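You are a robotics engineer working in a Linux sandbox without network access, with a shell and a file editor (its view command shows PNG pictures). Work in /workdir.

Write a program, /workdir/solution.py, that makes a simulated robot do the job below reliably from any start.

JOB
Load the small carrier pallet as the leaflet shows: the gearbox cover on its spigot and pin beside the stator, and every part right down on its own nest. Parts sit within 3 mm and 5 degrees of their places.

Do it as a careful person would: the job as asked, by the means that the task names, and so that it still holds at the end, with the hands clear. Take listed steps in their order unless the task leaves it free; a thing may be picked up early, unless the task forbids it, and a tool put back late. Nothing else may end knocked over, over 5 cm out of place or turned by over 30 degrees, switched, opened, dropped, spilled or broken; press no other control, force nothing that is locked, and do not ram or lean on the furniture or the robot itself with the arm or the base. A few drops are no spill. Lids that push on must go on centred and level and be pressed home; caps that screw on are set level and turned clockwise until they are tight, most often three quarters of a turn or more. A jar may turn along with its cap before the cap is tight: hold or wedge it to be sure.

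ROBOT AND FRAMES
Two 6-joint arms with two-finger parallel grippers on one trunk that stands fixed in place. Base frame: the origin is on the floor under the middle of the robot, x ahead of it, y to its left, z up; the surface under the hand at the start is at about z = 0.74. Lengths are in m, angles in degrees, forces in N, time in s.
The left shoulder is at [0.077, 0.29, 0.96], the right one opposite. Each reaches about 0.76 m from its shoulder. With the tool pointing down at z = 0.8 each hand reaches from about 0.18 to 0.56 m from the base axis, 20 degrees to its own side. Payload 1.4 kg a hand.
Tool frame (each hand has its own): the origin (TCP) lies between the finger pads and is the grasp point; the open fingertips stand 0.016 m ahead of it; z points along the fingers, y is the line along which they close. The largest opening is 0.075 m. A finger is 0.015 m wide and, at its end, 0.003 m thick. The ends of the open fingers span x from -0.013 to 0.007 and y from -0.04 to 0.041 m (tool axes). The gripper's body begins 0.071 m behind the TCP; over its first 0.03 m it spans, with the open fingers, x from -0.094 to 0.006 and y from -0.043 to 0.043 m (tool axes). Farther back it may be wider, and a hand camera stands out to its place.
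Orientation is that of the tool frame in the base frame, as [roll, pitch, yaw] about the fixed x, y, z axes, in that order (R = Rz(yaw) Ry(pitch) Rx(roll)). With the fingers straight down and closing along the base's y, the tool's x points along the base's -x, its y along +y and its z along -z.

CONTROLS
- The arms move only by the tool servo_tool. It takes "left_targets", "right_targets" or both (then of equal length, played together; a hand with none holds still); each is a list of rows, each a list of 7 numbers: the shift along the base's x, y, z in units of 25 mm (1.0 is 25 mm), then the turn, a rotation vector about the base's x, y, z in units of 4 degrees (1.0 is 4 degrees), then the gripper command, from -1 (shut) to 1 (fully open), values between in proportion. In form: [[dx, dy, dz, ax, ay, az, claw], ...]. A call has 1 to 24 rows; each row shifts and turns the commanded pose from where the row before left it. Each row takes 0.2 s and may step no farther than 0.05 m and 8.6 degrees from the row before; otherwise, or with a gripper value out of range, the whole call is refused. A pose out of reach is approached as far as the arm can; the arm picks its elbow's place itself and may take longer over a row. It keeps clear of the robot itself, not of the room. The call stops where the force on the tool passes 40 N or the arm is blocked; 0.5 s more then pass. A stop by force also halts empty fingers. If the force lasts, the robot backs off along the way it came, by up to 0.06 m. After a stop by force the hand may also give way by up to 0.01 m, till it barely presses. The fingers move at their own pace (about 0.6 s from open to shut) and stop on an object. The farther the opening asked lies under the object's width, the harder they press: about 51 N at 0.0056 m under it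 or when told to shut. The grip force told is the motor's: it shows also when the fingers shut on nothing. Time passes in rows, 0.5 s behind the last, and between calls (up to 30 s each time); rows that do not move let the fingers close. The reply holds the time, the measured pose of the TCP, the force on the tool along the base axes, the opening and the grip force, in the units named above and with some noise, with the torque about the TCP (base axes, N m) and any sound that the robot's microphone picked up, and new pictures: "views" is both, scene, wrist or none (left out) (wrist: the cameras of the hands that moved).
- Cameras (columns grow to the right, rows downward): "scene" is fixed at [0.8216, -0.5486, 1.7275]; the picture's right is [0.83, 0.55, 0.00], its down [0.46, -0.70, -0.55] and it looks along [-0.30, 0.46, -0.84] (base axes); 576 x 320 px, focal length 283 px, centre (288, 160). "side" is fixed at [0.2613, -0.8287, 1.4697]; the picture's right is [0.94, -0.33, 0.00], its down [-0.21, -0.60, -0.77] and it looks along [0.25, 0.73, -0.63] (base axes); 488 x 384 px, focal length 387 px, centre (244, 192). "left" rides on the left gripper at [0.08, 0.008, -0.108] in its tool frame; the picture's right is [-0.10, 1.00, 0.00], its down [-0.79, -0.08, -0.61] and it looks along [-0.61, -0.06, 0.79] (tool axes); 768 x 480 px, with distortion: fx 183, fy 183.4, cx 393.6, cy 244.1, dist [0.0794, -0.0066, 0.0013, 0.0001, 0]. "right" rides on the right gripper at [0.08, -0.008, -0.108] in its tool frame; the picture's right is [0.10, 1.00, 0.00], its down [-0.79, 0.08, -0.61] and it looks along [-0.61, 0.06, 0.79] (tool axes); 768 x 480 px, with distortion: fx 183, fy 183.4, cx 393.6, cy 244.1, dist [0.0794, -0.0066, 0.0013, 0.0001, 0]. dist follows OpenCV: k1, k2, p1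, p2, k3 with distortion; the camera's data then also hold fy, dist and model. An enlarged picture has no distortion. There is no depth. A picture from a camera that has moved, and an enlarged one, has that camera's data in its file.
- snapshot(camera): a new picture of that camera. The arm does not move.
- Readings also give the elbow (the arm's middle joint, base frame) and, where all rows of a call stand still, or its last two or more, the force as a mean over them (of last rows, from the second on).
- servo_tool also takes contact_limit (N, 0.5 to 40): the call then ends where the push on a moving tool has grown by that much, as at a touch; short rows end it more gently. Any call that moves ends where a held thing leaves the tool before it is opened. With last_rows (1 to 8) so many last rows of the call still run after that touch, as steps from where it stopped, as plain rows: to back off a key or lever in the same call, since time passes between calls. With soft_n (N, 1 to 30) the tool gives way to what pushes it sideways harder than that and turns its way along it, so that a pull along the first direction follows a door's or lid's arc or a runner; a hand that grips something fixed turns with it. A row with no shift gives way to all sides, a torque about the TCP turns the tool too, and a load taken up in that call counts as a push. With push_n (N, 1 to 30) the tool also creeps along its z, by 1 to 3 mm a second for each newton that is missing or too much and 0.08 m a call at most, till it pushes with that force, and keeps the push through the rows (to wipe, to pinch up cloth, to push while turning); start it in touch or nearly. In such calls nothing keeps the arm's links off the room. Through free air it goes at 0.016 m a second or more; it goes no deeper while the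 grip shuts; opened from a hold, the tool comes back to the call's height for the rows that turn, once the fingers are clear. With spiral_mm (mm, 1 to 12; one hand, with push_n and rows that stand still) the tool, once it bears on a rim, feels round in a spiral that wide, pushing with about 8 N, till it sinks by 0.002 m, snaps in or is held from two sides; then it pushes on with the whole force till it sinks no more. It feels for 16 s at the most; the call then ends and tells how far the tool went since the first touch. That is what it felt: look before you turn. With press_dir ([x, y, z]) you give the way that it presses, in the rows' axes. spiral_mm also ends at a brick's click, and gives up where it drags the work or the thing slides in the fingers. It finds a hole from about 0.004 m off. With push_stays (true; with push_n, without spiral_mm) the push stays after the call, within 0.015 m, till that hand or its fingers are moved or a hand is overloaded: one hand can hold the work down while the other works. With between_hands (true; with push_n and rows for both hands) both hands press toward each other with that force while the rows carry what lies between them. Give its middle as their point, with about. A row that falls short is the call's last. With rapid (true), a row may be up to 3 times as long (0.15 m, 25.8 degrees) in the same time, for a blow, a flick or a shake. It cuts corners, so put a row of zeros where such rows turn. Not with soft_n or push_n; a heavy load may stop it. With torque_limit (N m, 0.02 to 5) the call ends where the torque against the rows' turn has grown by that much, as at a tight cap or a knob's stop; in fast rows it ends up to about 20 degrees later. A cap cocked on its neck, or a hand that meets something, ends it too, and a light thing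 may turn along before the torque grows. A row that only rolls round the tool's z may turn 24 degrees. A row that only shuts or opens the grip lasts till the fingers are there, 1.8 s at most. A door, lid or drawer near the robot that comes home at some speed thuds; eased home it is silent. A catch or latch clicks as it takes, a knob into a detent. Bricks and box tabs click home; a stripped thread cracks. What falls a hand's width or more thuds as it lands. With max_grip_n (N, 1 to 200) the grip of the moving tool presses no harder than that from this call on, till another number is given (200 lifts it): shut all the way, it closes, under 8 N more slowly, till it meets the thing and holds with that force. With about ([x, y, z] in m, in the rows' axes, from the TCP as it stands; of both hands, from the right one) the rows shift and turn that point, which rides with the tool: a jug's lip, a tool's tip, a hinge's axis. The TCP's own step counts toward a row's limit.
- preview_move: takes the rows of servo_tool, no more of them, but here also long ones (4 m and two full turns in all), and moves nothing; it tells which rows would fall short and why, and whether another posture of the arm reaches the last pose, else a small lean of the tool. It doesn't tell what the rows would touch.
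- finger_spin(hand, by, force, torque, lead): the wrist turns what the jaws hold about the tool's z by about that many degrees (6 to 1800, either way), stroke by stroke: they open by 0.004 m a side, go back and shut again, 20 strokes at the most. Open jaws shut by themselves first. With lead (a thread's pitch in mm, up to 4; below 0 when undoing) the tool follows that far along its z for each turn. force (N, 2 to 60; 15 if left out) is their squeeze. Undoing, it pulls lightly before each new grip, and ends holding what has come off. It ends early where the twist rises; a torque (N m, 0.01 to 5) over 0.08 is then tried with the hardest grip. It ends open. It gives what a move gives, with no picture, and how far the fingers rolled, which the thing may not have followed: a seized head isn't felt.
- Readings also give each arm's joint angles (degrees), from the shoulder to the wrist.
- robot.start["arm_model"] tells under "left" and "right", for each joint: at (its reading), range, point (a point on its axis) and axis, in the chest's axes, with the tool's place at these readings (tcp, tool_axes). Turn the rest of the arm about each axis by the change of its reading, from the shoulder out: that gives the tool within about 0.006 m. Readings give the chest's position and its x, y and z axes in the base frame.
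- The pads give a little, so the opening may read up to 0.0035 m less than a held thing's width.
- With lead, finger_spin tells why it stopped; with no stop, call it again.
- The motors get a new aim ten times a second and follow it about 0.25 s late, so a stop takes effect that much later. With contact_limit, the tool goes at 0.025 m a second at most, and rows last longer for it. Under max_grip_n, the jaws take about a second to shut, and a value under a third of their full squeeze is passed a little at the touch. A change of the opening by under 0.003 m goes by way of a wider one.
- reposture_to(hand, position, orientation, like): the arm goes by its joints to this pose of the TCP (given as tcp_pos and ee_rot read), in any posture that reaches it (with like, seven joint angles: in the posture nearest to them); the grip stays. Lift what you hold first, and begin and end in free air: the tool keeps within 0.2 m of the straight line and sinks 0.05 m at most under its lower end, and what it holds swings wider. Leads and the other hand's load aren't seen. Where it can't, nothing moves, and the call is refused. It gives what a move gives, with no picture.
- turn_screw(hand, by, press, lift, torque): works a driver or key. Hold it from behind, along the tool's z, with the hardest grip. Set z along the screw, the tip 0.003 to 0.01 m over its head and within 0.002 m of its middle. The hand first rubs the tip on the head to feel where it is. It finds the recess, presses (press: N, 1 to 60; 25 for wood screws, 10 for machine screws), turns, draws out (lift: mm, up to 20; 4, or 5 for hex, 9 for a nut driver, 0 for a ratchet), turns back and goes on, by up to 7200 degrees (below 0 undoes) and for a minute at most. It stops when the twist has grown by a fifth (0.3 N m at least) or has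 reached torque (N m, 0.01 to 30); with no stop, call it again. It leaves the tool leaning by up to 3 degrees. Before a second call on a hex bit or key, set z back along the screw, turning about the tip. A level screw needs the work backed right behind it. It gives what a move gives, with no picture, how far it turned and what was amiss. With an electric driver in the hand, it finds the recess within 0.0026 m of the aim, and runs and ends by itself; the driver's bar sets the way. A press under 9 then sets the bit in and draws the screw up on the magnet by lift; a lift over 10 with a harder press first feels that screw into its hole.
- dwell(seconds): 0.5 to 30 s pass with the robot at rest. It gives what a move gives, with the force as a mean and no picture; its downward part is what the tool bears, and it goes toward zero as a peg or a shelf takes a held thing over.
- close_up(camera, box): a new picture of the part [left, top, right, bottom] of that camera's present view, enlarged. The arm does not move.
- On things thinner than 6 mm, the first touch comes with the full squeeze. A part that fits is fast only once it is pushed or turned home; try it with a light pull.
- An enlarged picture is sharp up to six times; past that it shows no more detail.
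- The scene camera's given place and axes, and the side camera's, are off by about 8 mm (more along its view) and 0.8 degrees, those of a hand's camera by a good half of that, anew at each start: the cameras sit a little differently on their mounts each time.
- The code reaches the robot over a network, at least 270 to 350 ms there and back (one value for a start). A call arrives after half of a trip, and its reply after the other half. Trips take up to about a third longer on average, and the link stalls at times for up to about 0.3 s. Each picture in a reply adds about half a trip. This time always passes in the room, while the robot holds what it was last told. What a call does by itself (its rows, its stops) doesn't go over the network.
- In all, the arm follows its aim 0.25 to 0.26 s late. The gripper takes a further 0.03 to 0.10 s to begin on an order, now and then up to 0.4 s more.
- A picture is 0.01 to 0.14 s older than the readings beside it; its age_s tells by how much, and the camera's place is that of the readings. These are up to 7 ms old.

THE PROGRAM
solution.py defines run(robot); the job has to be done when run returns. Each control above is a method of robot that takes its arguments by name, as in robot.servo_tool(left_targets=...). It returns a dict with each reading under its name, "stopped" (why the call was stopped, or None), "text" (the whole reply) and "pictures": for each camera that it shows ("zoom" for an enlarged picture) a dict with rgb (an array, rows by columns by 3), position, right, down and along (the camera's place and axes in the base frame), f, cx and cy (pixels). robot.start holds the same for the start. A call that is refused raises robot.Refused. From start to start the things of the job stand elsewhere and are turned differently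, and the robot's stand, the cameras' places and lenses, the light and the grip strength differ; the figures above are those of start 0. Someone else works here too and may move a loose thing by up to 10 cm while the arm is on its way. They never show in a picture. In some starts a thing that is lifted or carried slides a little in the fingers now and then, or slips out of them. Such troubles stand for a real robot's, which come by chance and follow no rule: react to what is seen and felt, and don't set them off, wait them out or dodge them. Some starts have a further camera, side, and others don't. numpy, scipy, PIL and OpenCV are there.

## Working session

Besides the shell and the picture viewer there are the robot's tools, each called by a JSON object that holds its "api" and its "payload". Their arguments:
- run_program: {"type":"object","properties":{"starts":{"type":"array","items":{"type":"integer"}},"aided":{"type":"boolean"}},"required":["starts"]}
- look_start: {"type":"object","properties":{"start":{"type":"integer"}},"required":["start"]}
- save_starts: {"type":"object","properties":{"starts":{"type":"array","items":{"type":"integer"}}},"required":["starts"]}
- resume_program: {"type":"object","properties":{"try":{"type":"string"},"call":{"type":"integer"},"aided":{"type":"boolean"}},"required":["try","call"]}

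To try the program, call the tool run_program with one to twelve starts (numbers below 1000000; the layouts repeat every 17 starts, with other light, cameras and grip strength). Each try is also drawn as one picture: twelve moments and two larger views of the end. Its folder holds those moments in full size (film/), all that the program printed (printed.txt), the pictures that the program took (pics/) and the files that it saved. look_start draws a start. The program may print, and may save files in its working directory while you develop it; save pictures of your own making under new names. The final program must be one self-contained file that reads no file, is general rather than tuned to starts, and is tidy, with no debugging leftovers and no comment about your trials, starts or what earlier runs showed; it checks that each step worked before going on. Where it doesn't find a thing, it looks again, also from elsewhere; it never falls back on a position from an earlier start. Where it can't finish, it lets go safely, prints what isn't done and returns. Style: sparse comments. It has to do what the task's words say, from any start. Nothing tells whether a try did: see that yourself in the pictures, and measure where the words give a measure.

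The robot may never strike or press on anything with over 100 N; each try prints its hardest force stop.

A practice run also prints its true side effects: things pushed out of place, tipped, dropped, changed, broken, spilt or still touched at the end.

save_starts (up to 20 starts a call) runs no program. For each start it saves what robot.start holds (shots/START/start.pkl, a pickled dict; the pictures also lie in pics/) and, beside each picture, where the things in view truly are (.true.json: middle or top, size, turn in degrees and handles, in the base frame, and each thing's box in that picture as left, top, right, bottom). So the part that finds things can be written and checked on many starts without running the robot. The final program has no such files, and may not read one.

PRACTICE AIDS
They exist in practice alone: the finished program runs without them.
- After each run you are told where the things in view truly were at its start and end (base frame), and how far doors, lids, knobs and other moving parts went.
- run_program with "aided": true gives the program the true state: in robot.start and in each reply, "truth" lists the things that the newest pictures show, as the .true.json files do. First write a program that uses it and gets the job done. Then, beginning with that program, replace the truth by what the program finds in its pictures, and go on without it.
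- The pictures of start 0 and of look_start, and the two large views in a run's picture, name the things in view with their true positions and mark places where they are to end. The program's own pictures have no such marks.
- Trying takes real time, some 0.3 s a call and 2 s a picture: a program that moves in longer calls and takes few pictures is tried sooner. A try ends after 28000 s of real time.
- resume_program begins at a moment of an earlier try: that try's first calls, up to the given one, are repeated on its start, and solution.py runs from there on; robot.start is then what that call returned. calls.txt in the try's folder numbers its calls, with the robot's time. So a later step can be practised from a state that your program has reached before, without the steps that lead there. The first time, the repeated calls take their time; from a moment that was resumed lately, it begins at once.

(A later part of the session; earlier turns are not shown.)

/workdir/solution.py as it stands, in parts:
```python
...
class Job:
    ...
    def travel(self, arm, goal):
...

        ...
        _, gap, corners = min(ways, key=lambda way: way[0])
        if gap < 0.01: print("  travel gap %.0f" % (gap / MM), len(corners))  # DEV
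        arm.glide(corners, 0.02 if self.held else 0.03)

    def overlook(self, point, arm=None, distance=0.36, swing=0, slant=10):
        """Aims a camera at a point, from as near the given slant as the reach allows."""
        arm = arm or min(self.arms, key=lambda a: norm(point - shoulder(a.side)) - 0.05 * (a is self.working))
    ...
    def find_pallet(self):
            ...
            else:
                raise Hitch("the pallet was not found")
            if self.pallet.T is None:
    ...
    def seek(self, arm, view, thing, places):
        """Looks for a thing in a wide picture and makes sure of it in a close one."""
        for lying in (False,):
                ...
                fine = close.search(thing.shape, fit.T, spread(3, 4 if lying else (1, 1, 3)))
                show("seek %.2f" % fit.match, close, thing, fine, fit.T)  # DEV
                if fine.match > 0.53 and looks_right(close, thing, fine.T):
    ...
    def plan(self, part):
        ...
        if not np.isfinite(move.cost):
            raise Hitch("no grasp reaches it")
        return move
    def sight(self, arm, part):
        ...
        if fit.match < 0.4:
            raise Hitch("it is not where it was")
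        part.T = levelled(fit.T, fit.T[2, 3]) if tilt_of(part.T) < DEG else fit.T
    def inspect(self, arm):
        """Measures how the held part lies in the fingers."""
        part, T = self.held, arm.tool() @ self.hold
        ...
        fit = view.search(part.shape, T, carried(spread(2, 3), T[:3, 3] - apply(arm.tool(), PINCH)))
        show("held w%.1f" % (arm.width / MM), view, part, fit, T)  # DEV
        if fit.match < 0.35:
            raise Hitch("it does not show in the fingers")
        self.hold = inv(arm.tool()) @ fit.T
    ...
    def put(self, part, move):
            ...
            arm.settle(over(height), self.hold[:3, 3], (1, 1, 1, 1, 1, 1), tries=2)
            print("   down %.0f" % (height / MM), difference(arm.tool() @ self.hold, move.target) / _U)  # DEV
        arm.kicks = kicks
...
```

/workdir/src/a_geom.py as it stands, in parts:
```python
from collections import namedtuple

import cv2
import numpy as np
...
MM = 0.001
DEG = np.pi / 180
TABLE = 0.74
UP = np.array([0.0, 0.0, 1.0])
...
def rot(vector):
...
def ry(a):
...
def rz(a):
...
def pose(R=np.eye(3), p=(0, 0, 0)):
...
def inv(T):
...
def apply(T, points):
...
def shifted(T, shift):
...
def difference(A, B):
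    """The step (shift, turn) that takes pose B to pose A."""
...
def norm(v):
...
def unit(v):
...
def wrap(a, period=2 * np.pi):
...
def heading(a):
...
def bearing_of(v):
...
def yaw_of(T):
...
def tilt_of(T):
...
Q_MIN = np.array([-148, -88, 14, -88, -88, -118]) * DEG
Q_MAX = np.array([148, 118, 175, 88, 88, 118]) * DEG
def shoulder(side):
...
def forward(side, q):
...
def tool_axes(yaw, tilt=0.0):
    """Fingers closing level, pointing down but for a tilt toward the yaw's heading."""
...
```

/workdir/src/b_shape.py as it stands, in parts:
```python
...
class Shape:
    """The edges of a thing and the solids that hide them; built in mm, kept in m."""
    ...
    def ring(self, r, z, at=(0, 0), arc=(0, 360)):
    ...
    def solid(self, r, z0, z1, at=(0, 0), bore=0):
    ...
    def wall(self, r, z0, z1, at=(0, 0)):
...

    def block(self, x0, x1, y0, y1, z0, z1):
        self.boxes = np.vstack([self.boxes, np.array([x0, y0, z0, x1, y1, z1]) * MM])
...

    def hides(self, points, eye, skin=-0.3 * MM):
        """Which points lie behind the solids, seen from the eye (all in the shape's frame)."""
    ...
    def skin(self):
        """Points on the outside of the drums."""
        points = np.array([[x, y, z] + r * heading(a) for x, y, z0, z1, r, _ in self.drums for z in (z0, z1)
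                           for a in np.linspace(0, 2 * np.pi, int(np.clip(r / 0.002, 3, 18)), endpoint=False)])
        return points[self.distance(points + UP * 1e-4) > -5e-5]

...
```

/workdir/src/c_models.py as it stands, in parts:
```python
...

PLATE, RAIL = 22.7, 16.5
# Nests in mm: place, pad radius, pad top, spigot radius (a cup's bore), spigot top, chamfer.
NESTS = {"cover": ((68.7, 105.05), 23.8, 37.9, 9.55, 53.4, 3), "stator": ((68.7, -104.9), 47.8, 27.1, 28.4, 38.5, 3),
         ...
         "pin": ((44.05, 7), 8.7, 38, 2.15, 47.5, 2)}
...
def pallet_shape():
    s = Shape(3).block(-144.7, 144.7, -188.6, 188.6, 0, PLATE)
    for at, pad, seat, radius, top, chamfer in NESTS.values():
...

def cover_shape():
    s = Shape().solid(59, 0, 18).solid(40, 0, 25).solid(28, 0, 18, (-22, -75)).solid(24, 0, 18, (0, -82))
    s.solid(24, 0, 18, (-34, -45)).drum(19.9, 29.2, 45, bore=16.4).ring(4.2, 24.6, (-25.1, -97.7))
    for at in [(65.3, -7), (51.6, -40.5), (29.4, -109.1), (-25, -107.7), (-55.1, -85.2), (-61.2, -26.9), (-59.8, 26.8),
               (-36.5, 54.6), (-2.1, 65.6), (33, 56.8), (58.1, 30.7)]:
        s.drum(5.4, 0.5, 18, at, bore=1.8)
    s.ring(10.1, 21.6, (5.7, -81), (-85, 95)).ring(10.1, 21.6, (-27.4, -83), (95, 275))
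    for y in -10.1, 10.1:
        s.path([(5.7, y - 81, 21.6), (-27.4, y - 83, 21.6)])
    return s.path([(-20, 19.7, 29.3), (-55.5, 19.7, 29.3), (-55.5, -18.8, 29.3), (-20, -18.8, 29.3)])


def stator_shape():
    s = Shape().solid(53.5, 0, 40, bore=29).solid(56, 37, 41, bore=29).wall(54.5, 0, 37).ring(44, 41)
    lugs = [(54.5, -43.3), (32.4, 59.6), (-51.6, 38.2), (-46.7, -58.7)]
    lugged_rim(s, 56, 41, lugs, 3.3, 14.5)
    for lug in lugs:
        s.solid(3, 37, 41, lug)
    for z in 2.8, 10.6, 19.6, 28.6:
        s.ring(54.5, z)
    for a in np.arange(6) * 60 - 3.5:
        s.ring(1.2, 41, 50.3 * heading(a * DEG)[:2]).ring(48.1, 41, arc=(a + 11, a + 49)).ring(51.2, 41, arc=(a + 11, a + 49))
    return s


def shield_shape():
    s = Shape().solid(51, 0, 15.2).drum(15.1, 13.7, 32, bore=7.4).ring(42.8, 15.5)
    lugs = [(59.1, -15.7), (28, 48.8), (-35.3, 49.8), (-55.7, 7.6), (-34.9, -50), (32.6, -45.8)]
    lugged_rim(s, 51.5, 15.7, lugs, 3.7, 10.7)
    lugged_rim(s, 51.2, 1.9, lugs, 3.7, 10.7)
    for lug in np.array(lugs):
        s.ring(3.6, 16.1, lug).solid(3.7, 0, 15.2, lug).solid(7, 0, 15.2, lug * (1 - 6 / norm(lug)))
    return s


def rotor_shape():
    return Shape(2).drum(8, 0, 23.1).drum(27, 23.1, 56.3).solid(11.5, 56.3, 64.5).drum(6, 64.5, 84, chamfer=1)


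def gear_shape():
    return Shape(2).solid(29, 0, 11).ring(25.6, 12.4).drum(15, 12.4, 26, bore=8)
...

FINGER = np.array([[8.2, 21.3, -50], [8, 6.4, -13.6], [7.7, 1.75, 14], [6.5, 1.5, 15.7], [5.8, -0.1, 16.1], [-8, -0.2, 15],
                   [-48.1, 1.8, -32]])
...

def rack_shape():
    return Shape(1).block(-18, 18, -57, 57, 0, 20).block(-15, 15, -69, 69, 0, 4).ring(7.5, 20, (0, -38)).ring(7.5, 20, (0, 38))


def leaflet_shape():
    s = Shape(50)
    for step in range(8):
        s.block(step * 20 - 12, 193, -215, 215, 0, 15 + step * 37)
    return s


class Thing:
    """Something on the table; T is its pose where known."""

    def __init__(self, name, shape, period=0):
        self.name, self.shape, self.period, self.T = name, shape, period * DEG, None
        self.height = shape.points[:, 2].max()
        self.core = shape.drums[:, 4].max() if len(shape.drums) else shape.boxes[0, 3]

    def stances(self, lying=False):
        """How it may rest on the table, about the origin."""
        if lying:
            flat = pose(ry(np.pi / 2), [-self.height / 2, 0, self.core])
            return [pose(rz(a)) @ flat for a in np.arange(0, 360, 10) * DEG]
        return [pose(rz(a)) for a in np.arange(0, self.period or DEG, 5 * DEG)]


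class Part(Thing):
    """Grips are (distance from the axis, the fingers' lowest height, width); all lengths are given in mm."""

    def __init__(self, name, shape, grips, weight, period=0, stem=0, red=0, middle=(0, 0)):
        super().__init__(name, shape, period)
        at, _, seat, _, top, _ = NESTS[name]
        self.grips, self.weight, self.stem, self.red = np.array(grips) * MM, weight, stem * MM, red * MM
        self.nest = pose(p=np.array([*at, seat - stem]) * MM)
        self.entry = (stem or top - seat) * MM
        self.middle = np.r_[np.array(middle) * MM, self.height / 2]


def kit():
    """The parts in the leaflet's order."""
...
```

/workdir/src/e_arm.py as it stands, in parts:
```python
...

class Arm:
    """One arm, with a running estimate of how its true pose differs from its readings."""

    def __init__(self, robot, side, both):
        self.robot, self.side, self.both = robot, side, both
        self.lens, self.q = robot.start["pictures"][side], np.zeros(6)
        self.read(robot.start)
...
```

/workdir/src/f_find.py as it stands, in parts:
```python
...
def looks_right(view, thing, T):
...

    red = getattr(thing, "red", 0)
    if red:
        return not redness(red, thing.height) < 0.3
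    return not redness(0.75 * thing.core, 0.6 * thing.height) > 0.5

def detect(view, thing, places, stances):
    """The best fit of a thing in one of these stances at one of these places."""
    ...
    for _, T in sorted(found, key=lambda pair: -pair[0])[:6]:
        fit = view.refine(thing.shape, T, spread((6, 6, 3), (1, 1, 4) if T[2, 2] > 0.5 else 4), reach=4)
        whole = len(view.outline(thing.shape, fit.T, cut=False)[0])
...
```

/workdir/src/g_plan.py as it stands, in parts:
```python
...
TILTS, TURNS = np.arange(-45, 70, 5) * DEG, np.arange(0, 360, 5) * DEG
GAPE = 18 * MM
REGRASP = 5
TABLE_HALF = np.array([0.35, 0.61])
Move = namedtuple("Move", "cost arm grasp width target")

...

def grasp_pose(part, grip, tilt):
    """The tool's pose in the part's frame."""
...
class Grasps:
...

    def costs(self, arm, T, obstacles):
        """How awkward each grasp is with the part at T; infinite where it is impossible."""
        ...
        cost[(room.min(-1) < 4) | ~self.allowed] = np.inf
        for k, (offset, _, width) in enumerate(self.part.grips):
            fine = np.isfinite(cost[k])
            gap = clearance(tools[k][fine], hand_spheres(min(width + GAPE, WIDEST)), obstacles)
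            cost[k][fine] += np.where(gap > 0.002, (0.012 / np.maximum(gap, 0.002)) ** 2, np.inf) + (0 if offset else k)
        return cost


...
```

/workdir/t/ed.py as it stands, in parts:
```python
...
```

View /workdir/t/a.png

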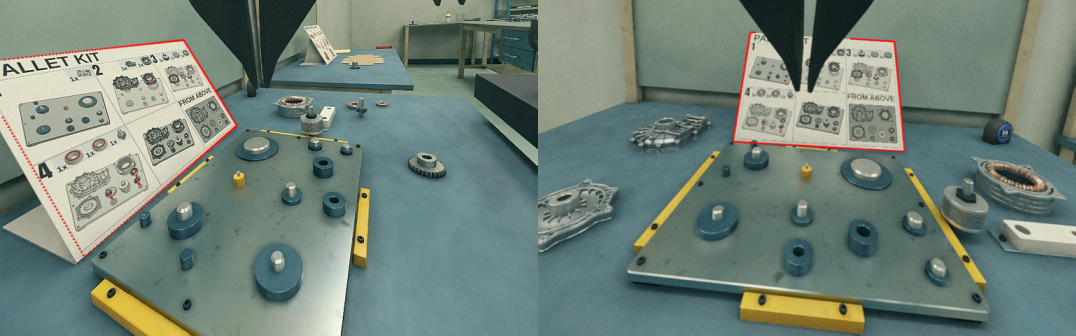

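```bash
cd /workdir && python3 - <<'E'
exec(open('t/ed.py').read())
ed('src/b_shape.py',
('    def block','    def hides'),'''    def box(self, x0, x1, y0, y1, z0, z1):
        self.boxes = np.vstack([self.boxes, np.array([x0, y0, z0, x1, y1, z1]) * MM])
        return self

    def block(self, x0, x1, y0, y1, z0, z1):
        top = [(x0, y0, z1), (x1, y0, z1), (x1, y1, z1), (x0, y1, z1), (x0, y0, z1)]
        return self.box(x0, x1, y0, y1, z0, z1).path(top, sparse=3)

''',
'''        """Points on the outside of the drums."""''','''        """Points on the outside of the drums, as spheres without a radius."""''',
'''        return points[self.distance(points + UP * 1e-4) > -5e-5]''','''        return np.pad(points[self.distance(points) > -1e-4], ((0, 0), (0, 1)))''')
ed('src/c_models.py',
('def cover_shape','FINGER ='),'''def cover_shape():
    s = Shape().solid(59, 0, 18).solid(40, 0, 25).solid(28, 0, 18, (-22, -75)).solid(24, 0, 18, (0, -82))
    s.solid(24, 0, 18, (-34, -45)).drum(19.9, 29.5, 45, bore=16.2).ring(4.2, 24.4, (-24.4, -97.5))
    for at in [(64.7, -6.9), (51.2, -40.2), (29.4, -108.6), (-25, -107.1), (-54.8, -84.7), (-61, -26.5), (-59.8, 26.7),
               (-36.5, 54.2), (-2.3, 65.3), (32.7, 56.5), (57.4, 30.6)]:
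        s.drum(5.3, 0.7, 18.4, at, bore=1.8)
    s.ring(10, 23.5, (5.4, -79.3), (-85, 95)).ring(10, 23.5, (-28.8, -81.4), (95, 275))
    for y in -10, 10:
        s.path([(5.4, y - 79.3, 23.5), (-28.8, y - 81.4, 23.5)])
    return s.path([(-20, 20.4, 31.2), (-56.1, 20.4, 31.2), (-56.1, -17.8, 31.2), (-20, -17.8, 31.2)])


STATOR_LUGS = [(52.7, -41.9), (31.3, 57.8), (-49.9, 36.8), (-45.2, -56.9)]


def stator_shape():
    s = Shape().solid(52, 0, 40, bore=29).solid(55.5, 37, 41.2, bore=29).wall(53.8, 2, 37).ring(43.6, 41.2).ring(52.4, 2)
    lugged_rim(s, 55.5, 41.2, STATOR_LUGS, 4.4, 14.3)
    for lug in STATOR_LUGS:
        s.solid(4, 37, 41.2, lug)
    for z in 11.4, 20.3, 29.2:
        s.ring(54.1, z)
    for a in np.arange(6) * 60 - 3.5:
        s.ring(1.2, 41.2, 49.8 * heading(a * DEG)[:2])
        s.ring(47.8, 41.2, arc=(a + 11, a + 49)).ring(50.7, 41.2, arc=(a + 11, a + 49))
    return s


def shield_shape():
    s = Shape().solid(50.1, 0, 15).drum(14.8, 14.1, 32, bore=7.5).ring(42.3, 15.5)
    lugs = [(57.2, -15.7), (27.4, 47.1), (-34.2, 48.6), (-54.2, 7.4), (-34.3, -48.8), (31.7, -44.8)]
    lugged_rim(s, 50.6, 15.5, lugs, 4.1, 11.1)
    lugged_rim(s, 50.4, 3.3, lugs, 4.1, 11.1)
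    for lug in np.array(lugs):
        s.ring(3.5, 16.3, lug).solid(3.7, 0, 15.2, lug).solid(7, 0, 15.2, lug * (1 - 6 / norm(lug)))
    return s


def rotor_shape():
    return Shape(2).drum(8, 1, 22.4).drum(27, 22.4, 55.5).solid(11.5, 55.5, 63.5).drum(6, 63.5, 84, chamfer=1)


def gear_shape():
    return Shape(2).solid(29, 0, 10).ring(25.4, 11.7).drum(15, 12.4, 26, bore=8.5, chamfer=0.5)


def pinion_shape():
    s = Shape(1.5).drum(6, 1, 15).solid(14.5, 16, 30).solid(11.3, 15, 33.2)
    return s.ring(11.3, 33.2).drum(6.95, 33.2, 60, chamfer=1)


def bearing_shape(radius, height, seal, bore):
    s = Shape(2).drum(radius, 0.8, height, bore=bore, chamfer=0.8)
    return s.ring(seal[0], height - 0.35).ring(seal[1], height)


''',
('def rack_shape',None),'''def rack_shape():
    s = Shape(1).block(-16, 16, -55.5, 55.5, 0, 24).block(-16, 16, -70.5, 70.5, 0, 4.5)
    return s.drum(3.6, 4.5, 8, (0, -64.3)).drum(3.6, 4.5, 8, (0, 64.3))


def leaflet_shape():
    s = Shape(5).path([(152, 215, 265), (0, 215, 2), (0, -215, 2), (152, -215, 265), (152, 215, 265)])
    for step in range(8):
        s.box(step * 19 - 4, 193, -218, 218, 0, 20 + step * 35)
    return s


class Thing:
    """Something on the table: T is its pose where known, and `period` the turn after which it looks the same."""

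    red = 0

    def __init__(self, name, shape, period=0):
        self.name, self.shape, self.period, self.T = name, shape, period * DEG, None
        self.height = shape.points[:, 2].max()
        self.core = shape.boxes[0, 3] if len(shape.boxes) else shape.drums[:, 4].max()

    def stances(self, tilts):
        """How it may rest over the origin at each of these tilts."""
        stances = []
        for tilt in tilts:
            yaws = np.arange(0, self.period or DEG, (8 if tilt else 5) * DEG)
            for way in np.arange(0, 360, 10 if tilt > 45 else 45 if tilt else 360) * DEG:
                lean = pose(rot(heading(way) * tilt * DEG)) @ pose(p=-UP * self.height / 2)
                lift = -apply(lean, self.shape.points)[:, 2].min() if tilt else self.height / 2
                stances += [shifted(lean, UP * lift) @ pose(rz(yaw)) for yaw in yaws]
        return stances


class Part(Thing):
    """Grips are (distance from the axis, the fingers' lowest height, width); all lengths are given in mm."""

    def __init__(self, name, step, shape, grips, weight, period=0, stem=0, red=0, bore=0, middle=(0, 0)):
        super().__init__(name, shape, period)
        at, _, seat, _, top, _ = NESTS[name]
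        self.step, self.grips, self.weight = step, np.array(grips) * MM, weight
        self.stem, self.red, self.bore = stem * MM, red * MM, bore * MM
        self.nest = pose(p=np.array([*at, seat - stem]) * MM)
        self.entry = (stem or top - seat) * MM
        self.middle = np.r_[np.array(middle) * MM, self.height / 2]
        self.lost_at = None


def kit():
    """The parts with their steps on the leaflet."""
    walls = [(42.5, 24, 26), (-42.5, 24, 26), (50.5, 24, 42), (-50.5, 24, 42)]
    return [Part("cover", 2, cover_shape(), [(0, 34.5, 40)], 2.5, period=360, bore=16, middle=(-3, -20)),
            Part("stator", 2, stator_shape(), walls, 4.5, period=360, red=36, bore=29),
            Part("rotor", 3, rotor_shape(), [(0, 32, 54), (0, 67, 12)], 3.5, stem=17.7),
            Part("gear", 3, gear_shape(), [(0, 15, 30)], 1.5),
            Part("shield", 3, shield_shape(), [(0, 20, 30)], 1.2, period=360),
            Part("wide bearing", 4, bearing_shape(23.4, 14, (14.3, 19.5), 11), [(0, 3, 47)], 1, red=17),
            Part("narrow bearing", 4, bearing_shape(17.4, 11, (10.7, 14.5), 8.5), [(0, 2.5, 35)], 0.5, red=12.6),
            Part("pinion", 4, pinion_shape(), [(0, 39, 14), (0, 18, 29)], 0.8, stem=13.7)]
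''')
ed('src/f_find.py',
'''    red = getattr(thing, "red", 0)
    if red:
        return not redness(red, thing.height) < 0.3''','''    if thing.red:
        return not redness(thing.red, thing.height) < 0.3''',
('def detect','    busy ='),'''def detect(view, thing, places, tilts):
    """The best fit of a thing at one of these tilts on a grid of places."""
    stances = thing.stances(tilts)
    step = 2 if len(stances) > 1 else 1
    places = places[::step, ::step].reshape(-1, 3)
    middles = places + apply(stances[0], UP * 0.55 * thing.height)
''',
'spread((6, 6, 3), (1, 1, 4) if T[2, 2] > 0.5 else 4), reach=4)','spread(6, 7 if any(tilts) else (1, 1, 4)), reach=4)')
ed('src/g_plan.py',
'GAPE = 18 * MM\n','',
'"cost arm grasp width target"','"cost arm grasp grip target"',
('def grasp_pose','    def costs'),'''def opening_for(grip):
    offset, _, width = grip
    return min(width + (30 if offset else 18) * MM, WIDEST)


def grasp_pose(part, grip, tilt):
    """The tool's pose in the part's frame; a finger in the bore is centred there."""
    offset, lowest, _ = grip
    ahead = 0
    if offset:
        lowest += 0.006 * np.clip((tilt / DEG - 40) / 15, 0, 1)
        ahead = 0.5 * (part.height + 0.002 - lowest) * np.tan(tilt) - 0.006 * np.sin(tilt)
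    z = lowest + 0.007 * abs(np.sin(tilt)) + 0.006 * np.cos(tilt)
    return pose(tool_axes(0, tilt), [ahead, offset, z]) @ pose(p=-PINCH)


class Grasps:
    """All ways to hold a part, by grip, tilt and turn."""

    def __init__(self, part):
        turns = np.array([pose(rz(a)) for a in TURNS])
        self.part = part
        self.poses = np.array([[turns @ grasp_pose(part, grip, tilt) for tilt in TILTS] for grip in part.grips])
        hand = hand_spheres(0)
        gap = clearance(self.poses.reshape(-1, 4, 4), hand[hand[:, 3] > 0], [(part.shape, np.eye(4))], floor=-1)
        self.allowed = gap.reshape(self.poses.shape[:3]) > 0.003
        self.allowed[:, TILTS < -25 * DEG] &= bool(part.stem)
        for allowed, (offset, _, width) in zip(self.allowed, part.grips):
            if offset:
                # The outer finger belongs on a lug's tip or well between two lugs.
                outer = TURNS + np.sign(offset) * np.pi / 2
                apart = np.min([abs(wrap(outer - bearing_of(lug))) for lug in STATOR_LUGS], 0)
                allowed &= apart < 6 * DEG if width > 0.035 else apart > 32 * DEG
                allowed[TILTS < 0] = False

''',
'''        for k, (offset, _, width) in enumerate(self.part.grips):
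''','''        for k, grip in enumerate(self.part.grips):
''',
'hand_spheres(min(width + GAPE, WIDEST))','hand_spheres(opening_for(grip))',
''' ** 2, np.inf) + (0 if offset else k)
''',''' ** 2, np.inf)
            cost[k] += 1.5 * (grip[2] != self.part.grips[0, 2])
''')
E
cat >> src/g_plan.py <<'E'


def plan_move(part, arms, pallet, obstacles, aside=False):
    """The next move of a part: onto its nest if one grasp serves, else to a place for a new grasp."""
    grasps, nest = Grasps(part), pallet @ part.nest
    here = {arm: grasps.costs(arm, part.T, obstacles) for arm in arms}
    there = {arm: grasps.costs(arm, nest, obstacles) for arm in arms}
    moves = [Move(np.inf, None, None, None, None)]

    def consider(arm, costs, target):
        cost, (turn, *index) = best_of(here[arm] + costs)
        moves.append(Move(cost, arm, grasps.poses[tuple(index)], part.grips[index[0]], target @ pose(rz(TURNS[turn]))))

    for arm in [] if aside else arms:
        consider(arm, there[arm][None] if part.period else any_turn(there[arm]), nest)
    ideal = min(c.min() for c in here.values()) + min(c.min() for c in there.values())
    if min(move.cost for move in moves) > ideal + REGRASP:
        skin = part.shape.skin()
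        for spot in grid(-0.28, 0.11, -0.54, 0.55, 0.06).reshape(-1, 3):
            T = pallet @ pose(p=spot)
            way = norm(T[:3, 3] - part.T[:3, 3]) + norm(T[:3, 3] - nest[:3, 3])
            if way > norm(part.T[:3, 3] - nest[:3, 3]) + 0.7:
                continue
            turned = np.array([T @ pose(rz(a)) for a in TURNS])
            gaps = clearance(turned, skin, obstacles, floor=0)
            gaps[[(abs(apply(inv(pallet) @ S, skin[:, :3])[:, :2]) > TABLE_HALF).any() for S in turned]] = 0
            if gaps.max() < 0.015:
                continue
            at = {arm: any_turn(grasps.costs(arm, T, obstacles)) for arm in arms}
            ends = {arm: there[arm] if part.period else there[arm].min(-1, keepdims=True) for arm in arms}
            onward = np.min([(at[arm] + ends[arm]).min((1, 2, 3)) for arm in arms], 0)
            onward = np.minimum(onward, onward.min() + 2 * REGRASP) + REGRASP + 3 * way
            onward += np.where(gaps > 0.015, (0.025 / np.maximum(gaps, MM)) ** 2, np.inf)
            for arm in arms:
                consider(arm, at[arm] + onward[:, None, None, None], T)
    move = min(moves, key=lambda move: move.cost)
    print("plan", part.name, "%.1f/%.1f here %.1f" % (move.cost, ideal, min(c.min() for c in here.values())), *([move.arm.side, "tilt %.0f" % (180 - tilt_of(move.grasp) / DEG), move.grip[::2] / MM, np.r_[apply(inv(pallet), move.target[:3, 3]) / MM, yaw_of(inv(pallet) @ move.target) / DEG].round(), *[move.arm.solve(T @ move.grasp) // DEG for T in (part.T, move.target)]] if move.arm else []))  # DEV
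    return move


def hook_pose(part, T, arm, roll):
    """Shut fingers reaching over the near rim into the bore, as steeply as the arm's length allows."""
    outward = bearing_of(T[:3, 3] - shoulder(arm.side))
    for tilt in np.arange(30, 66) * DEG:
        tip = apply(T, UP * (part.height - 0.4 * part.bore)) - heading(outward) * 0.15 * part.bore
        tool = pose(tool_axes(outward, tilt) @ rz(roll), tip) @ pose(p=-UP * 0.016)
        if arm.solve(tool)[2] > Q_MIN[2] + 20 * DEG:
            break
    return tool
E
cat > src/h_job.py <<'E'


# ------------------------------------------------------------------ the job

UPRIGHT, LYING, LEANING = (0,), (90, 104), (18,)


class Job:
    def __init__(self, robot):
        self.robot = robot
        self.arms = []
        self.arms += [Arm(robot, side, self.arms) for side in ("left", "right")]
        self.parts = kit()
        self.pallet, self.leaflet = Thing("pallet", pallet_shape()), Thing("leaflet", leaflet_shape())
        self.rack = Thing("rack", rack_shape(), period=180)
        self.arm = self.held = self.hold = None

    def scenery(self, *without):
        things = [self.pallet, self.leaflet, self.rack, *self.parts]
        return [(t.shape, t.T) for t in things if t.T is not None and t not in (self.held, *without)]

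    def seated(self, part):
        if part.T is None:
            return False
        miss = difference(part.T, self.pallet.T @ part.nest)
        turned = part.period and abs(miss[5]) > 3.5 * DEG
        return norm(miss[:2]) < 3 * MM and miss[2] < 3 * MM and tilt_of(part.T) < 2.5 * DEG and not turned

    # Getting about.

    def park(self):
        self.travel(np.array([55 if self.arm.side == "left" else -55, -5, 90, 80, 0, 0]) * DEG)

    def use(self, arm):
        if self.arm not in (arm, None):
            self.park()
        self.arm = arm

    def route(self, goal):
        """The lowest way to a posture that keeps clear of everything."""
        def via(q, height, inward):
            T = arm.tool(q)
            return arm.posture(shifted(T, UP * max(TABLE + height - T[2, 3], 0) - heading(q[0]) * inward))

        arm, ways = self.arm, []
        spheres = np.vstack([hand_spheres(arm.width), hand_spheres(arm.opening or arm.width)])
        if self.held:
            skin = self.held.shape.skin()
            spheres = np.vstack([spheres, np.c_[apply(self.hold, skin[:, :3]), skin[:, 3] + MM]])
        base, bends = arm.base(arm.x), arm.bends(goal, arm.x)
        for height in 0, 0.1, 0.13, 0.16, 0.2, 0.26:
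            first, last = via(arm.q, height, 0), via(goal, height, 0)
            for inward in 0, 0.06, 0.14:
                corners = [first, via(first, 0, inward), via(last, 0, inward), last] if inward else [first, last]
                corners = np.array([arm.q, *corners, goal])
                corners = corners[np.r_[True, norm(np.diff(corners, axis=0))[1:] > 0.01, True]]
                path = np.vstack([np.linspace(a, b, int(abs(b - a).max() / 0.04) + 2)[1:] for a, b in zip(corners, corners[1:])])
                gaps = clearance(np.array([base @ forward(arm.side, q + bends) for q in path]), spheres, self.scenery())
                ways.append(((np.maximum(0.03 - gaps, 0) ** 3).sum() / 0.01 ** 3 + 20 * (height + inward), gaps.min(), corners[1:]))
        _, gap, corners = min(ways, key=lambda way: way[0])
        if gap < 0.01: print("  travel gap %.0f" % (gap / MM), len(corners))  # DEV
        return corners

    def travel(self, goal):
        for pace in (0.02 if self.held else 0.03), 0.015, 0.01:
            if self.arm.glide(self.route(goal), pace):
                return
        raise Hitch("the arm's way is blocked")

    def rise(self, height):
        T = shifted(self.arm.tool(), UP * height)
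        self.arm.slide(T, 0.006)
        if T[2, 3] - self.arm.tool()[2, 3] > 0.008:
            self.arm.settle(T, PINCH, (5, 5, 6, 2, 2, 2), tries=5)

    def overlook(self, point, arm=None, distance=0.36, swing=0, slant=10):
        """Aims a camera at a point, from as near the given slant as the reach allows."""
        arm = arm or min(self.arms, key=lambda a: norm(point - shoulder(a.side)) - 0.05 * (a is self.arm))
        self.use(arm)
        outward = bearing_of(point - shoulder(arm.side))
        yaw = outward + swing * DEG
        for angle in np.array(sorted(range(-25, 65, 5), key=lambda a: abs(a - slant))) * DEG:
            eye, R = point + distance * (UP * np.cos(angle) - heading(yaw) * np.sin(angle)), tool_axes(yaw, angle - 8 * DEG)
            T = pose(R, eye - R @ arm.given_mount[:3, 3])
            q = arm.solve(T)
            if (q > Q_MIN + np.array([8, 8, 25, 8, 8, 8]) * DEG).all() and (q < Q_MAX - 4 * DEG).all() and T[2, 3] > TABLE + 0.13:
                arm.opening = 4 * MM
                return self.travel(q)
        self.overlook(point + 0.3 * (shoulder(arm.side) + 0.45 * heading(outward) - point) * [1, 1, 0], arm)

    # Finding things.

    def look(self, points=None, margin=0.015):
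        view = self.arm.look(points, margin)
        view.others = self.scenery(self.leaflet)
        if self.held:
            view.others.append((self.held.shape, self.arm.tool() @ self.hold))
        view.names = [(t.name, T) for t in [self.pallet, self.rack, *self.parts] for s, T in view.others if s is t.shape]  # DEV
        return view

    def calibrate(self):
        view = self.look(apply(self.pallet.T, self.pallet.shape.points[::20]), 0.02)
        fit = self.arm.learn(view, self.pallet.shape, self.pallet.T, spread(0.01, 0.01))
        show("pallet", view, self.pallet, fit, self.pallet.T)  # DEV
        return view

    def find_pallet(self):
        """Finds the pallet and learns each arm's errors from how it shows in several postures."""
        pallet = self.pallet
        pictures = [(p, camera_pose(p)) for p in self.robot.start["pictures"].values()]
        for arm in self.arms:
            for swing in 0, 20, -20, 40, -40:
                rough = rails_pose(pictures) if pallet.T is None else pallet.T
                self.overlook(rough[:3, 3], arm, 0.4, swing)
                view = arm.look(apply(rough, pallet.shape.points[::20]), 0.05)
                pictures.append((view.picture, view.T))
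                doubt = spread((20, 20, 0.01), (0.01, 0.01, 4)) if pallet.T is None else spread(0.01, 0.01)
                fit = arm.learn(view, pallet.shape, rough, doubt, least=0.45)
                show("pallet", view, pallet, fit, rough)  # DEV
                if fit.match:
                    break
            else:
                raise Hitch("the pallet was not found")
            if pallet.T is None:
                pallet.T = levelled(fit.T)
                self.leaflet.T = pallet.T @ pose(p=[0.187, 0, 0])
                arm.learn(view, pallet.shape, pallet.T, spread(0.01, 0.01))
            for distance, swing, slant in (0.45, 35, 50), (0.27, 0, 30), (0.45, -35, 50):
                self.overlook(pallet.T[:3, 3], arm, distance, swing, slant)
                self.calibrate()
        view = self.look()
        fit = view.search(self.leaflet.shape, self.leaflet.T, spread((10, 40, 0.5), (0.2, 0.2, 3)))
        show("leaflet", view, self.leaflet, fit, self.leaflet.T)  # DEV
        if fit.match > 0.6:
            self.leaflet.T = fit.T

    def seek(self, view, thing, places, tilts, ease=0.0):
        """Looks for a thing in a wide picture and makes sure of it in a close one."""
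        view.others = self.scenery()
        fit = detect(view, thing, places, tilts)
        if fit.match > 0.42 - ease:
            close = self.look(apply(fit.T, thing.shape.points[::5]), 0.02)
            fine = close.search(thing.shape, fit.T, spread(5, 4 if any(tilts) else (1.5, 1.5, 3)))
            show("seek %.2f" % fit.match, close, thing, fine, fit.T)  # DEV
            if fine.match > (0.44 if thing.period or thing.red else 0.6) - ease and looks_right(close, thing, fine.T):
                thing.T = fine.T
                if tilt_of(fine.T) < 4 * DEG and fine.T[2, 3] < TABLE + 0.006:
                    ray = fine.T[:3, 3] - close.T[:3, 3]
                    thing.T = levelled(shifted(fine.T, ray * (TABLE - fine.T[2, 3]) / ray[2]))

    def survey(self, things):
        """Searches the whole table, and again from other sides while something is missing."""
        places = apply(self.pallet.T, grid(-0.42, 0.36, -0.66, 0.66, 0.0018))
        spots = [(0.1, -0.4), (-0.18, -0.42), (-0.24, -0.1), (-0.18, 0.38), (0.1, 0.38)]
        for swing, ease in (0, 0), (20, 0), (-25, 0.08):
            for spot in spots:
                missing = sorted((t for t in things if t.T is None), key=lambda t: -t.core - (t is self.rack))
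                if not missing or swing and missing == [self.rack]:
                    return
                self.overlook(apply(self.pallet.T, [*spot, 0]), swing=swing)
                self.calibrate()
                view = self.look()
                self.robot.extra("survey", view)  # DEV
                for tilts in (UPRIGHT, LYING) if swing else (UPRIGHT,):
                    for thing in missing:
                        if thing.T is None and (tilts is UPRIGHT or thing.height > 2 * thing.core):
                            self.seek(view, thing, places, tilts, ease)

    def recover(self, part):
        """Looks for a part round where it was lost, on the table or the pallet, and then everywhere."""
        if part.lost_at is not None:
            x, y, _ = apply(inv(self.pallet.T), part.lost_at)
            places = grid(x - 0.15, x + 0.15, y - 0.15, y + 0.15, 0.0018)
            places[..., 2] = (abs(places[..., :2]) < PLATE_HALF * MM).all(-1) * max(part.nest[2, 3], PLATE * MM)
            places = apply(self.pallet.T, places)
            for swing, ease in (0, 0), (30, 0.04), (-30, 0.08):
                self.overlook(apply(self.pallet.T, [x, y, 0]), distance=0.33, swing=swing)
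                self.calibrate()
                view = self.look(places[::20, ::20].reshape(-1, 3), 0.05)
                self.robot.extra("survey", view)  # DEV
                for tilts in UPRIGHT, LYING if part.height > 2 * part.core else LEANING:
                    self.seek(view, part, places, tilts, ease)
                    if part.T is not None:
                        return
        self.survey([part])
        if part.T is None:
            raise Stuck("it was not found")

    def sight(self, part):
        """Measures a part again where it was last seen; tells by how much that moved it."""
        view = self.look(apply(part.T, part.shape.points[::5]))
        fit = view.search(part.shape, part.T, spread(4.5, (2, 2, 3)))
        show("sight", view, part, fit, part.T)  # DEV
        before = part.T[:3, 3]
        if fit.match < (0.33 if part.period else 0.42):
            part.T, part.lost_at = None, before
            raise Hitch("it is not where it was")
        part.T = levelled(fit.T, fit.T[2, 3]) if tilt_of(fit.T) < 2 * DEG else fit.T
        return norm(fit.T[:3, 3] - before)

    def inspect(self):
        """Measures how the held part lies in the fingers."""
        arm, part = self.arm, self.held
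        view = self.look(apply(arm.tool() @ self.hold, part.shape.points[::5]), 0.012)
        tool, fits = arm.tool(), []
        for swing in 0, 8, -8, 16, -16, 25, -25, 35, -35:
            T = tool @ pose(ry(swing * DEG), PINCH) @ pose(p=-PINCH) @ self.hold
            fits.append(view.search(part.shape, T, carried(spread(3, 3), T[:3, 3] - apply(tool, PINCH))))
            if fits[-1].match > (0.42 if part.period else 0.52):
                break
        fit = max(fits, key=lambda f: f.match)
        show("held w%.1f" % (arm.width / MM), view, part, fit, tool @ self.hold)  # DEV
        if fit.match < 0.33:
            raise Hitch("it does not show in the fingers")
        self.hold = inv(tool) @ fit.T

    # Moving parts.

    def pick(self, part, move):
        arm, top = move.arm, apply(part.T, part.shape.points)[:, 2].max()
        self.use(arm)
        arm.opening = opening_for(move.grip)
        clear = top - apply(part.T @ move.grasp, PINCH)[2] + 0.02
        self.travel(arm.posture(shifted(part.T @ move.grasp, UP * (clear + 0.03))))
        self.sight(part)
        arm.slide(shifted(part.T @ move.grasp, UP * clear))
        for _ in range(3):
            arm.settle(shifted(part.T @ move.grasp, UP * clear), PINCH, (2, 2, 5, 1.5, 1.5, 1.5))
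            if self.sight(part) < 3 * MM:
                break
        T = part.T @ move.grasp
        arm.slide(T, 0.005)
        print("  slid", difference(T, arm.tool()) / _U)  # DEV
        if arm.settle(T, PINCH, (1.2, 1.2, 1.2, 1, 1, 1)) > 4:
            raise Hitch("the fingers do not get round it")
        arm.grip(0)
        print("  shut", difference(T, arm.tool()) / _U, round(arm.width / MM, 1))  # DEV
        if abs(arm.width + MM - move.grip[2]) > 5 * MM:
            arm.grip(opening_for(move.grip))
            raise Hitch("the fingers did not close on it")
        self.held, self.hold = part, inv(arm.tool()) @ part.T
        arm.load = (-UP * part.weight, apply(self.hold, part.middle))
        self.rise(0.03)
        self.inspect()

    def lower(self, target, start):
        """Steps the held part down from a height over its target; tells how high it has stayed."""
        arm, kicks = self.arm, self.arm.kicks.copy()
        for height in np.arange(start, -0.005, -0.003):
            arm.settle(shifted(target, UP * height) @ inv(self.hold), self.hold[:3, 3], (0.8, 0.8, 1, 1, 1, 1), tries=2)
            left = (arm.tool() @ self.hold)[2, 3] - target[2, 3]
            print("   down %.0f" % (height / MM), difference(arm.tool() @ self.hold, target) / _U)  # DEV
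            if left < 0 or left > height + 0.008:
                break
        arm.kicks = kicks
        return left

    def put(self, target, entry):
        """Sets the held part down, over a spigot or into a cup of this depth."""
        arm, part = self.arm, self.held

        def over(height):
            return shifted(target, UP * (entry + height)) @ inv(self.hold)

        self.travel(arm.posture(over(0.03)))
        self.inspect()
        self.calibrate()
        place = target[:3, 3]
        for shift in (0, 0), (0, 0), (-1.5, 0), (1.5, 0), (0, 1.5), (0, -1.5):
            spin = yaw_of(target if part.period else arm.tool() @ self.hold)
            target = pose(rz(spin), place + rz(arm.q[0]) @ [*shift, 0] * MM)
            arm.slide(over(0.008), 0.005)
            arm.settle(over(0.006), self.hold[:3, 3], (1.5, 1.5, 3, 1, 1, 1))
            self.inspect()
            self.calibrate()
            if arm.settle(over(0.004), self.hold[:3, 3], (0.5, 0.5, 2, 0.7, 0.7, 0.4 if part.period else 2)) > 4:
                continue
            if self.lower(target, entry) < max(entry - 0.006, 0.004):
                return
        raise Hitch("it does not go down")

    def release(self, opening):
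        arm, part = self.arm, self.held
        part.T, self.held, arm.load = arm.tool() @ self.hold, None, None
        arm.play([arm.resting(arm.motors)])
        arm.grip(opening)
        self.rise(apply(part.T, part.shape.points)[:, 2].max() - apply(arm.tool(), PINCH)[2] + 0.04)

    def draw_in(self, part):
        """Hooks a part that stands too far out by its bore and pulls it nearer."""
        arm = min(self.arms, key=lambda a: norm(part.T[:3, 3] - shoulder(a.side)))
        outward, others = bearing_of(part.T[:3, 3] - shoulder(arm.side)), self.scenery(part)
        pulls = [-0.05 * heading(outward + a * DEG) for a in (0, 20, -20)]
        gaps = clearance(np.array([shifted(part.T, pull) for pull in pulls]), part.shape.skin(), others, floor=0)
        pull = pulls[np.minimum(gaps, 0.02).argmax()]
        roll = max((np.pi / 2, -np.pi / 2), key=lambda r: clearance(
            np.array([hook_pose(part, shifted(part.T, pull * k), arm, r) for k in (0, 1, 1.4)]), hand_spheres(0), others).min())
        self.use(arm)
        arm.opening = MM
        self.travel(arm.posture(shifted(hook_pose(part, part.T, arm, roll), UP * 0.06)))
        self.sight(part)
        T = hook_pose(part, part.T, arm, roll)
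        arm.slide(T, 0.005)
        arm.settle(T, PINCH, (2, 2, 2, 2, 2, 2), tries=6)
        print("  hooked", difference(T, arm.tool()) / _U, arm.q // DEG, round(180 - tilt_of(T) / DEG))  # DEV
        arm.load = (part.weight * (0.3 * UP - 0.7 * unit(pull)), PINCH)
        T = hook_pose(part, shifted(part.T, pull), arm, roll)
        arm.slide(T, 0.003)
        print("  pulled", difference(T, arm.tool()) / _U, (arm.aim - arm.q) / DEG)  # DEV
        arm.load = None
        self.rise(0.06)
        part.T, part.lost_at = None, part.T[:3, 3] + pull

    def blocker(self, part):
        """A loose part that rests on this one or hangs over it."""
        lifted = np.array([shifted(part.T, UP * height) for height in (0.015, 0.025)])
        for other in self.parts:
            if other is not part and other.T is not None and not self.seated(other):
                if clearance(inv_all(lifted) @ other.T, other.shape.skin(), [(part.shape, np.eye(4))], floor=-1).min() < -2 * MM:
                    return other

    def advance(self, part, aside=False):
        """Makes one move with a part, or with what is in its way."""
        other = None if aside else self.blocker(part)
        if other:
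            part, aside = other, other.step > part.step
        reach = min(norm((part.T[:3, 3] - shoulder(arm.side))[:2]) for arm in self.arms)
        if part.bore and reach > FARTHEST:
            return self.draw_in(part)
        move = plan_move(part, self.arms, self.pallet.T, self.scenery(part), aside)
        if not move.arm:
            if part.bore and reach > FARTHEST - 0.06:
                return self.draw_in(part)
            raise Stuck("no grasp reaches it")
        self.pick(part, move)
        on_nest = move.target[2, 3] > TABLE + 0.005
        self.put(move.target, part.entry * on_nest)
        self.release(opening_for(move.grip))
        if on_nest:
            self.calibrate()
        self.sight(part)

    def back_off(self):
        """After a hitch: sets down what is still held where it came from, and lifts the hand clear."""
        arm, part = self.arm, self.held
        if part:
            try:
                self.travel(arm.posture(shifted(part.T, UP * 0.025) @ inv(self.hold)))
                self.lower(part.T, 0.018)
            except Hitch:
                pass
            self.held = arm.load = None
            part.T, part.lost_at = None, arm.tool()[:3, 3]
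            arm.grip(min(arm.width + 0.018, WIDEST))
        arm.load = None
        self.rise(max(TABLE + 0.12 - arm.tool()[2, 3], 0.01))

    def load(self, part):
        for _ in range(10):
            try:
                if part.T is None:
                    self.recover(part)
                if self.seated(part):
                    return
                self.advance(part)
            except Hitch as hitch:
                print(f"{part.name}: {hitch}")
                self.back_off()
                if isinstance(hitch, Stuck):
                    return

    def check(self):
        """Measures every loaded part once more."""
        self.overlook(self.pallet.T[:3, 3], distance=0.3, slant=30)
        view = self.calibrate()
        for part in filter(self.seated, self.parts):
            fit = view.refine(part.shape, part.T, spread(0.7, 0.7), reach=4)
            show("check", view, part, fit, part.T)  # DEV
            if fit.match < 0.4 or norm(difference(fit.T, part.T)[:3]) > 2.5 * MM:
                part.T, part.lost_at = None, part.T[:3, 3]

    def work(self):
        for arm in self.arms:
            self.arm = arm
            self.park()
            arm.learn_fingers()
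        self.find_pallet()
        self.survey([self.rack, *self.parts])
        for _ in range(3):
            for part in self.parts:
                self.load(part)
            self.check()
            if all(map(self.seated, self.parts)):
                return


def run(robot):
    job = Job(robot)
    try:
        job.work()
        job.park()
    except (Hitch, robot.Refused) as hitch:
        print(f"Stopped: {hitch}")
        job.back_off()
    left = [part.name for part in job.parts if not job.seated(part)]
    print("Not on its nest: " + ", ".join(left) if left else "The pallet is loaded.")
E
python3 - <<'E'
exec(open('/workdir/t/ed.py').read())
ed('src/h_job.py','inv_all(lifted)','np.linalg.inv(lifted)',
'''            try:
                self.travel(arm.posture(shifted(part.T, UP * 0.025) @ inv(self.hold)))
                self.lower(part.T, 0.018)
            except Hitch:
                pass
''','''            with suppress(Hitch):
                if arm.width > 2 * MM:
                    self.travel(arm.posture(shifted(part.T, UP * 0.025) @ inv(self.hold)))
                    self.lower(part.T, 0.018)
''')
ed('src/a_geom.py','from collections import namedtuple\n','from collections import namedtuple\nfrom contextlib import suppress\n')
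ed('src/e_arm.py','''

class Arm:''','''

class Stuck(Hitch):
    """Trying the same step again would not help."""


class Arm:''')
ed('src/g_plan.py','REGRASP = 5\n','REGRASP = 5\nFARTHEST = 0.716\n')
ed('src/c_models.py','PLATE, RAIL = 22.7, 16.5\n','PLATE, RAIL, PLATE_HALF = 22.7, 16.5, np.array([144.7, 188.6])\n','s = Shape(3).block(-144.7, 144.7, -188.6, 188.6, 0, PLATE)','s = Shape(3).block(*np.outer(PLATE_HALF, [-1, 1]).ravel(), 0, PLATE)')
E
cat > t/pl.py <<'E'
exec(open('/workdir/t/lib.py').read())
import json
np.set_printoptions(precision=0)
FULL={'cover':'small gearbox cover','stator':'small wound stator','rotor':'finished rotor','gear':'small drive gear','shield':'small end shield','wide bearing':'wide sealed bearing','narrow bearing':'narrow sealed bearing','pinion':'pinion shaft'}
def world(s):
    class R: start=pickle.load(open(f'/workdir/shots/{s}/start.pkl','rb'))
    th={t['name']:t for f in glob.glob(f'/workdir/shots/{s}/pics/*.true.json') for t in json.load(open(f))['things']}
    j=Job(R);P=lambda t:pose(rz((t['yaw']+90)*DEG),[*t['centre'][:2],t['foot_top_z'][0]])
    j.pallet.T=levelled(P(th['small carrier pallet']));j.leaflet.T=j.pallet.T@pose(p=[.187,0,0])
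    for p in j.parts:
        t=th[FULL[p.name]];p.T=P(t)@pose(p=[0,.0215*(p.name=='cover'),0])
        if t['tilt']>45: p.T=pose(rz((t['yaw']+90)*DEG)@ry(t['tilt']*DEG),t['centre'])@pose(p=-UP*p.height/2)
    return j
if __name__=='__main__':
  for s in sys.argv[2:]:
    j=world(s)
    for p in j.parts:
        if p.name in sys.argv[1] or sys.argv[1]=='all':
            t0=time.time();print(s,'r%.0f'%(1000*min(norm((p.T[:3,3]-shoulder(a.side))[:2]) for a in j.arms)),getattr(j.blocker(p),'name',''),end=' ')
            plan_move(p,j.arms,j.pallet.T,j.scenery(p))
            if time.time()-t0>8: print('   %.0fs'%(time.time()-t0))
        p.T=j.pallet.T@p.nest
E
(python3 t/pl.py cover,stator $(seq 0 16);python3 t/pl.py 'rotor,narrow bearing' 3 6) | sed 's/  */ /g; s/\[ /[/g; s/\.\([] ]\)/\1/g; s/plan //'
```

```text
0 r667 cover 3.9/2.9 here 1.8 left tilt 45 [0 40] [69 105 38 0] [12 72 39 22 9 9] [-22 57 58 31 -34 -42]
0 r703 stator 13.6/6.0 here 4.0 right tilt 55 [-50 42] [69 -105 27 0] [-3 78 35 9 -3 -2] [31 63 52 38 51 59]
1 r566 cover 11.0/2.1 here 0.7 left tilt 25 [0 40] [-40 360 0 90] [4 63 49 44 -13 -28] [5 47 79 46 24 73]
1 r701 stator 5.2/4.4 here 2.7 right tilt 55 [-42 26] [69 -105 27 0] [-17 76 40 7 -1 -1] [8 47 92 -16 -6 -4]
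2 r675 cover 13.9/3.7 here 2.0 left tilt 50 [0 40] [20 360 0 70] [2 69 47 11 -11 -10] [13 52 81 4 31 31]
2 r738 stator inf/inf here inf
3 r616 cover 2.6/2.2 here 1.1 left tilt 35 [0 40] [69 105 38 0] [5 66 47 32 -12 -17] [-11 60 49 39 19 29]
3 r687 stator 14.4/4.3 here 2.2 right tilt 50 [-42 26] [20 -420 0 15] [-6 73 42 13 8 7] [2 49 84 30 48 70]
4 r576 cover 4.7/1.1 here 0.8 left tilt 20 [0 40] [69 105 38 0] [77 72 37 63 19 -112] [28 39 90 57 -19 67]
4 r583 stator 2.3/1.9 here 0.9 left tilt 25 [-42 26] [69 -105 27 0] [-4 62 52 41 12 28] [13 29 107 24 17 40]
5 r694 cover 7.8/3.7 here 2.4 left tilt 60 [0 40] [69 105 38 0] [-2 76 40 7 -32 -21] [-8 64 51 29 53 50]
5 r651 stator 13.0/3.5 here 1.6 right tilt 40 [42 26] [-40 -360 0 20] [-7 72 38 35 -25 -33] [2 56 68 44 39 74]
6 r599 cover 3.5/2.4 here 1.0 left tilt 40 [0 40] [69 105 38 0] [-6 67 44 40 -32 -47] [-20 65 41 35 19 24]
6 r670 stator 4.0/3.6 here 1.9 right tilt 45 [42 26] [69 -105 27 0] [-8 71 42 21 -15 -16] [20 52 74 7 10 10]
7 r557 cover 2.6/2.1 here 0.7 left tilt 40 [0 40] [69 105 38 0] [6 46 88 5 10 12] [-25 60 52 26 -6 -7]
7 r612 stator 12.0/2.9 here 1.2 right tilt 30 [42 26] [-40 -420 0 0] [-21 68 41 46 -21 -40] [-13 61 55 49 27 63]
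8 r680 cover 3.9/3.1 here 2.0 left tilt 50 [0 40] [69 105 38 0] [14 70 46 12 5 4] [-15 45 87 -4 -4 -4]
8 r653 stator 4.1/3.9 here 1.8 right tilt 45 [42 26] [69 -105 27 0] [-5 66 52 21 -26 -28] [29 65 49 22 17 18]
9 r609 cover 10.8/2.0 here 1.1 left tilt 35 [0 40] [20 360 0 100] [20 64 49 32 -15 -22] [26 60 57 38 27 46]
9 r728 stator 26.8/10.8 here 8.6 right tilt 60 [42 26] [-160 -300 0 -90] [11 84 26 8 -11 -7] [35 28 151 -60 18 10]
10 r703 cover 5.1/3.6 here 2.6 left tilt 55 [0 40] [69 105 38 0] [11 74 41 7 -6 -4] [-2 47 84 0 34 28]
10 r688 stator 15.1/4.4 here 2.2 right tilt 50 [-42 26] [80 -480 0 0] [-5 73 42 14 12 10] [0 63 56 42 48 68]
11 r585 cover 2.4/2.1 here 0.9 left tilt 35 [0 40] [69 105 38 0] [17 59 59 31 20 31] [-21 61 48 35 -9 -13]
11 r603 stator 3.0/2.9 here 1.0 right tilt 35 [-42 26] [69 -105 27 0] [-7 61 59 23 0 1] [17 59 57 29 12 18]
12 r693 cover 5.1/3.6 here 2.4 left tilt 55 [0 40] [69 105 38 0] [6 72 46 6 -13 -10] [-6 51 76 8 38 34]
12 r588 stator 8.0/3.0 here 0.9 right tilt 45 [-50 42] [69 -105 27 0] [-13 67 49 27 -32 -37] [28 68 39 51 41 61]
13 r707 cover 15.7/4.5 here 2.8 left tilt 55 [0 40] [80 360 0 75] [7 78 33 12 -10 -8] [17 69 50 15 37 32]
13 r728 stator inf/inf here inf
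14 r583 cover 1.9/1.8 here 0.8 left tilt 30 [0 40] [69 105 38 0] [18 60 56 33 8 14] [-11 59 50 40 -8 -14]
14 r668 stator 16.0/4.0 here 1.8 right tilt 45 [42 26] [-100 -300 0 -85] [5 70 44 19 -11 -11] [1 35 110 32 -46 -88]
15 r712 cover 7.5/5.2 here 3.5 left tilt 60 [0 40] [69 105 38 0] [0 78 37 4 -20 -12] [-9 68 47 16 43 32]
15 r693 stator 4.9/4.8 here 2.6 right tilt 50 [-42 26] [69 -105 27 0] [-5 75 36 18 17 15] [13 62 58 8 -2 -2]
16 r704 cover 15.5/3.7 here 2.7 left tilt 55 [0 40] [20 420 0 -65] [14 76 37 10 9 6] [11 60 66 25 -51 -56]
16 r653 stator 6.5/3.8 here 1.7 right tilt 50 [42 26] [69 -105 27 0] [-2 77 29 44 -45 -53] [34 71 40 21 22 20]
3 r505 rotor 16.6/13.9 here 13.3 right tilt 65 [0 54] [-83 -70 24 50] [25 71 42 63 24 -57] [32 35 128 -51 -3 -2]
3 r287 narrow bearing 2.7/2.6 here 1.1 right tilt 5 [0 35] [-113 -148 30 125] [-16 25 128 22 -4 -52] [26 51 72 51 0 6]
6 r440 rotor inf/inf here inf
6 r353 narrow bearing 2.5/2.4 here 1.0 right tilt 0 [0 35] [-113 -148 30 -45] [2 41 100 38 -1 0] [14 48 78 52 0 -1]
```

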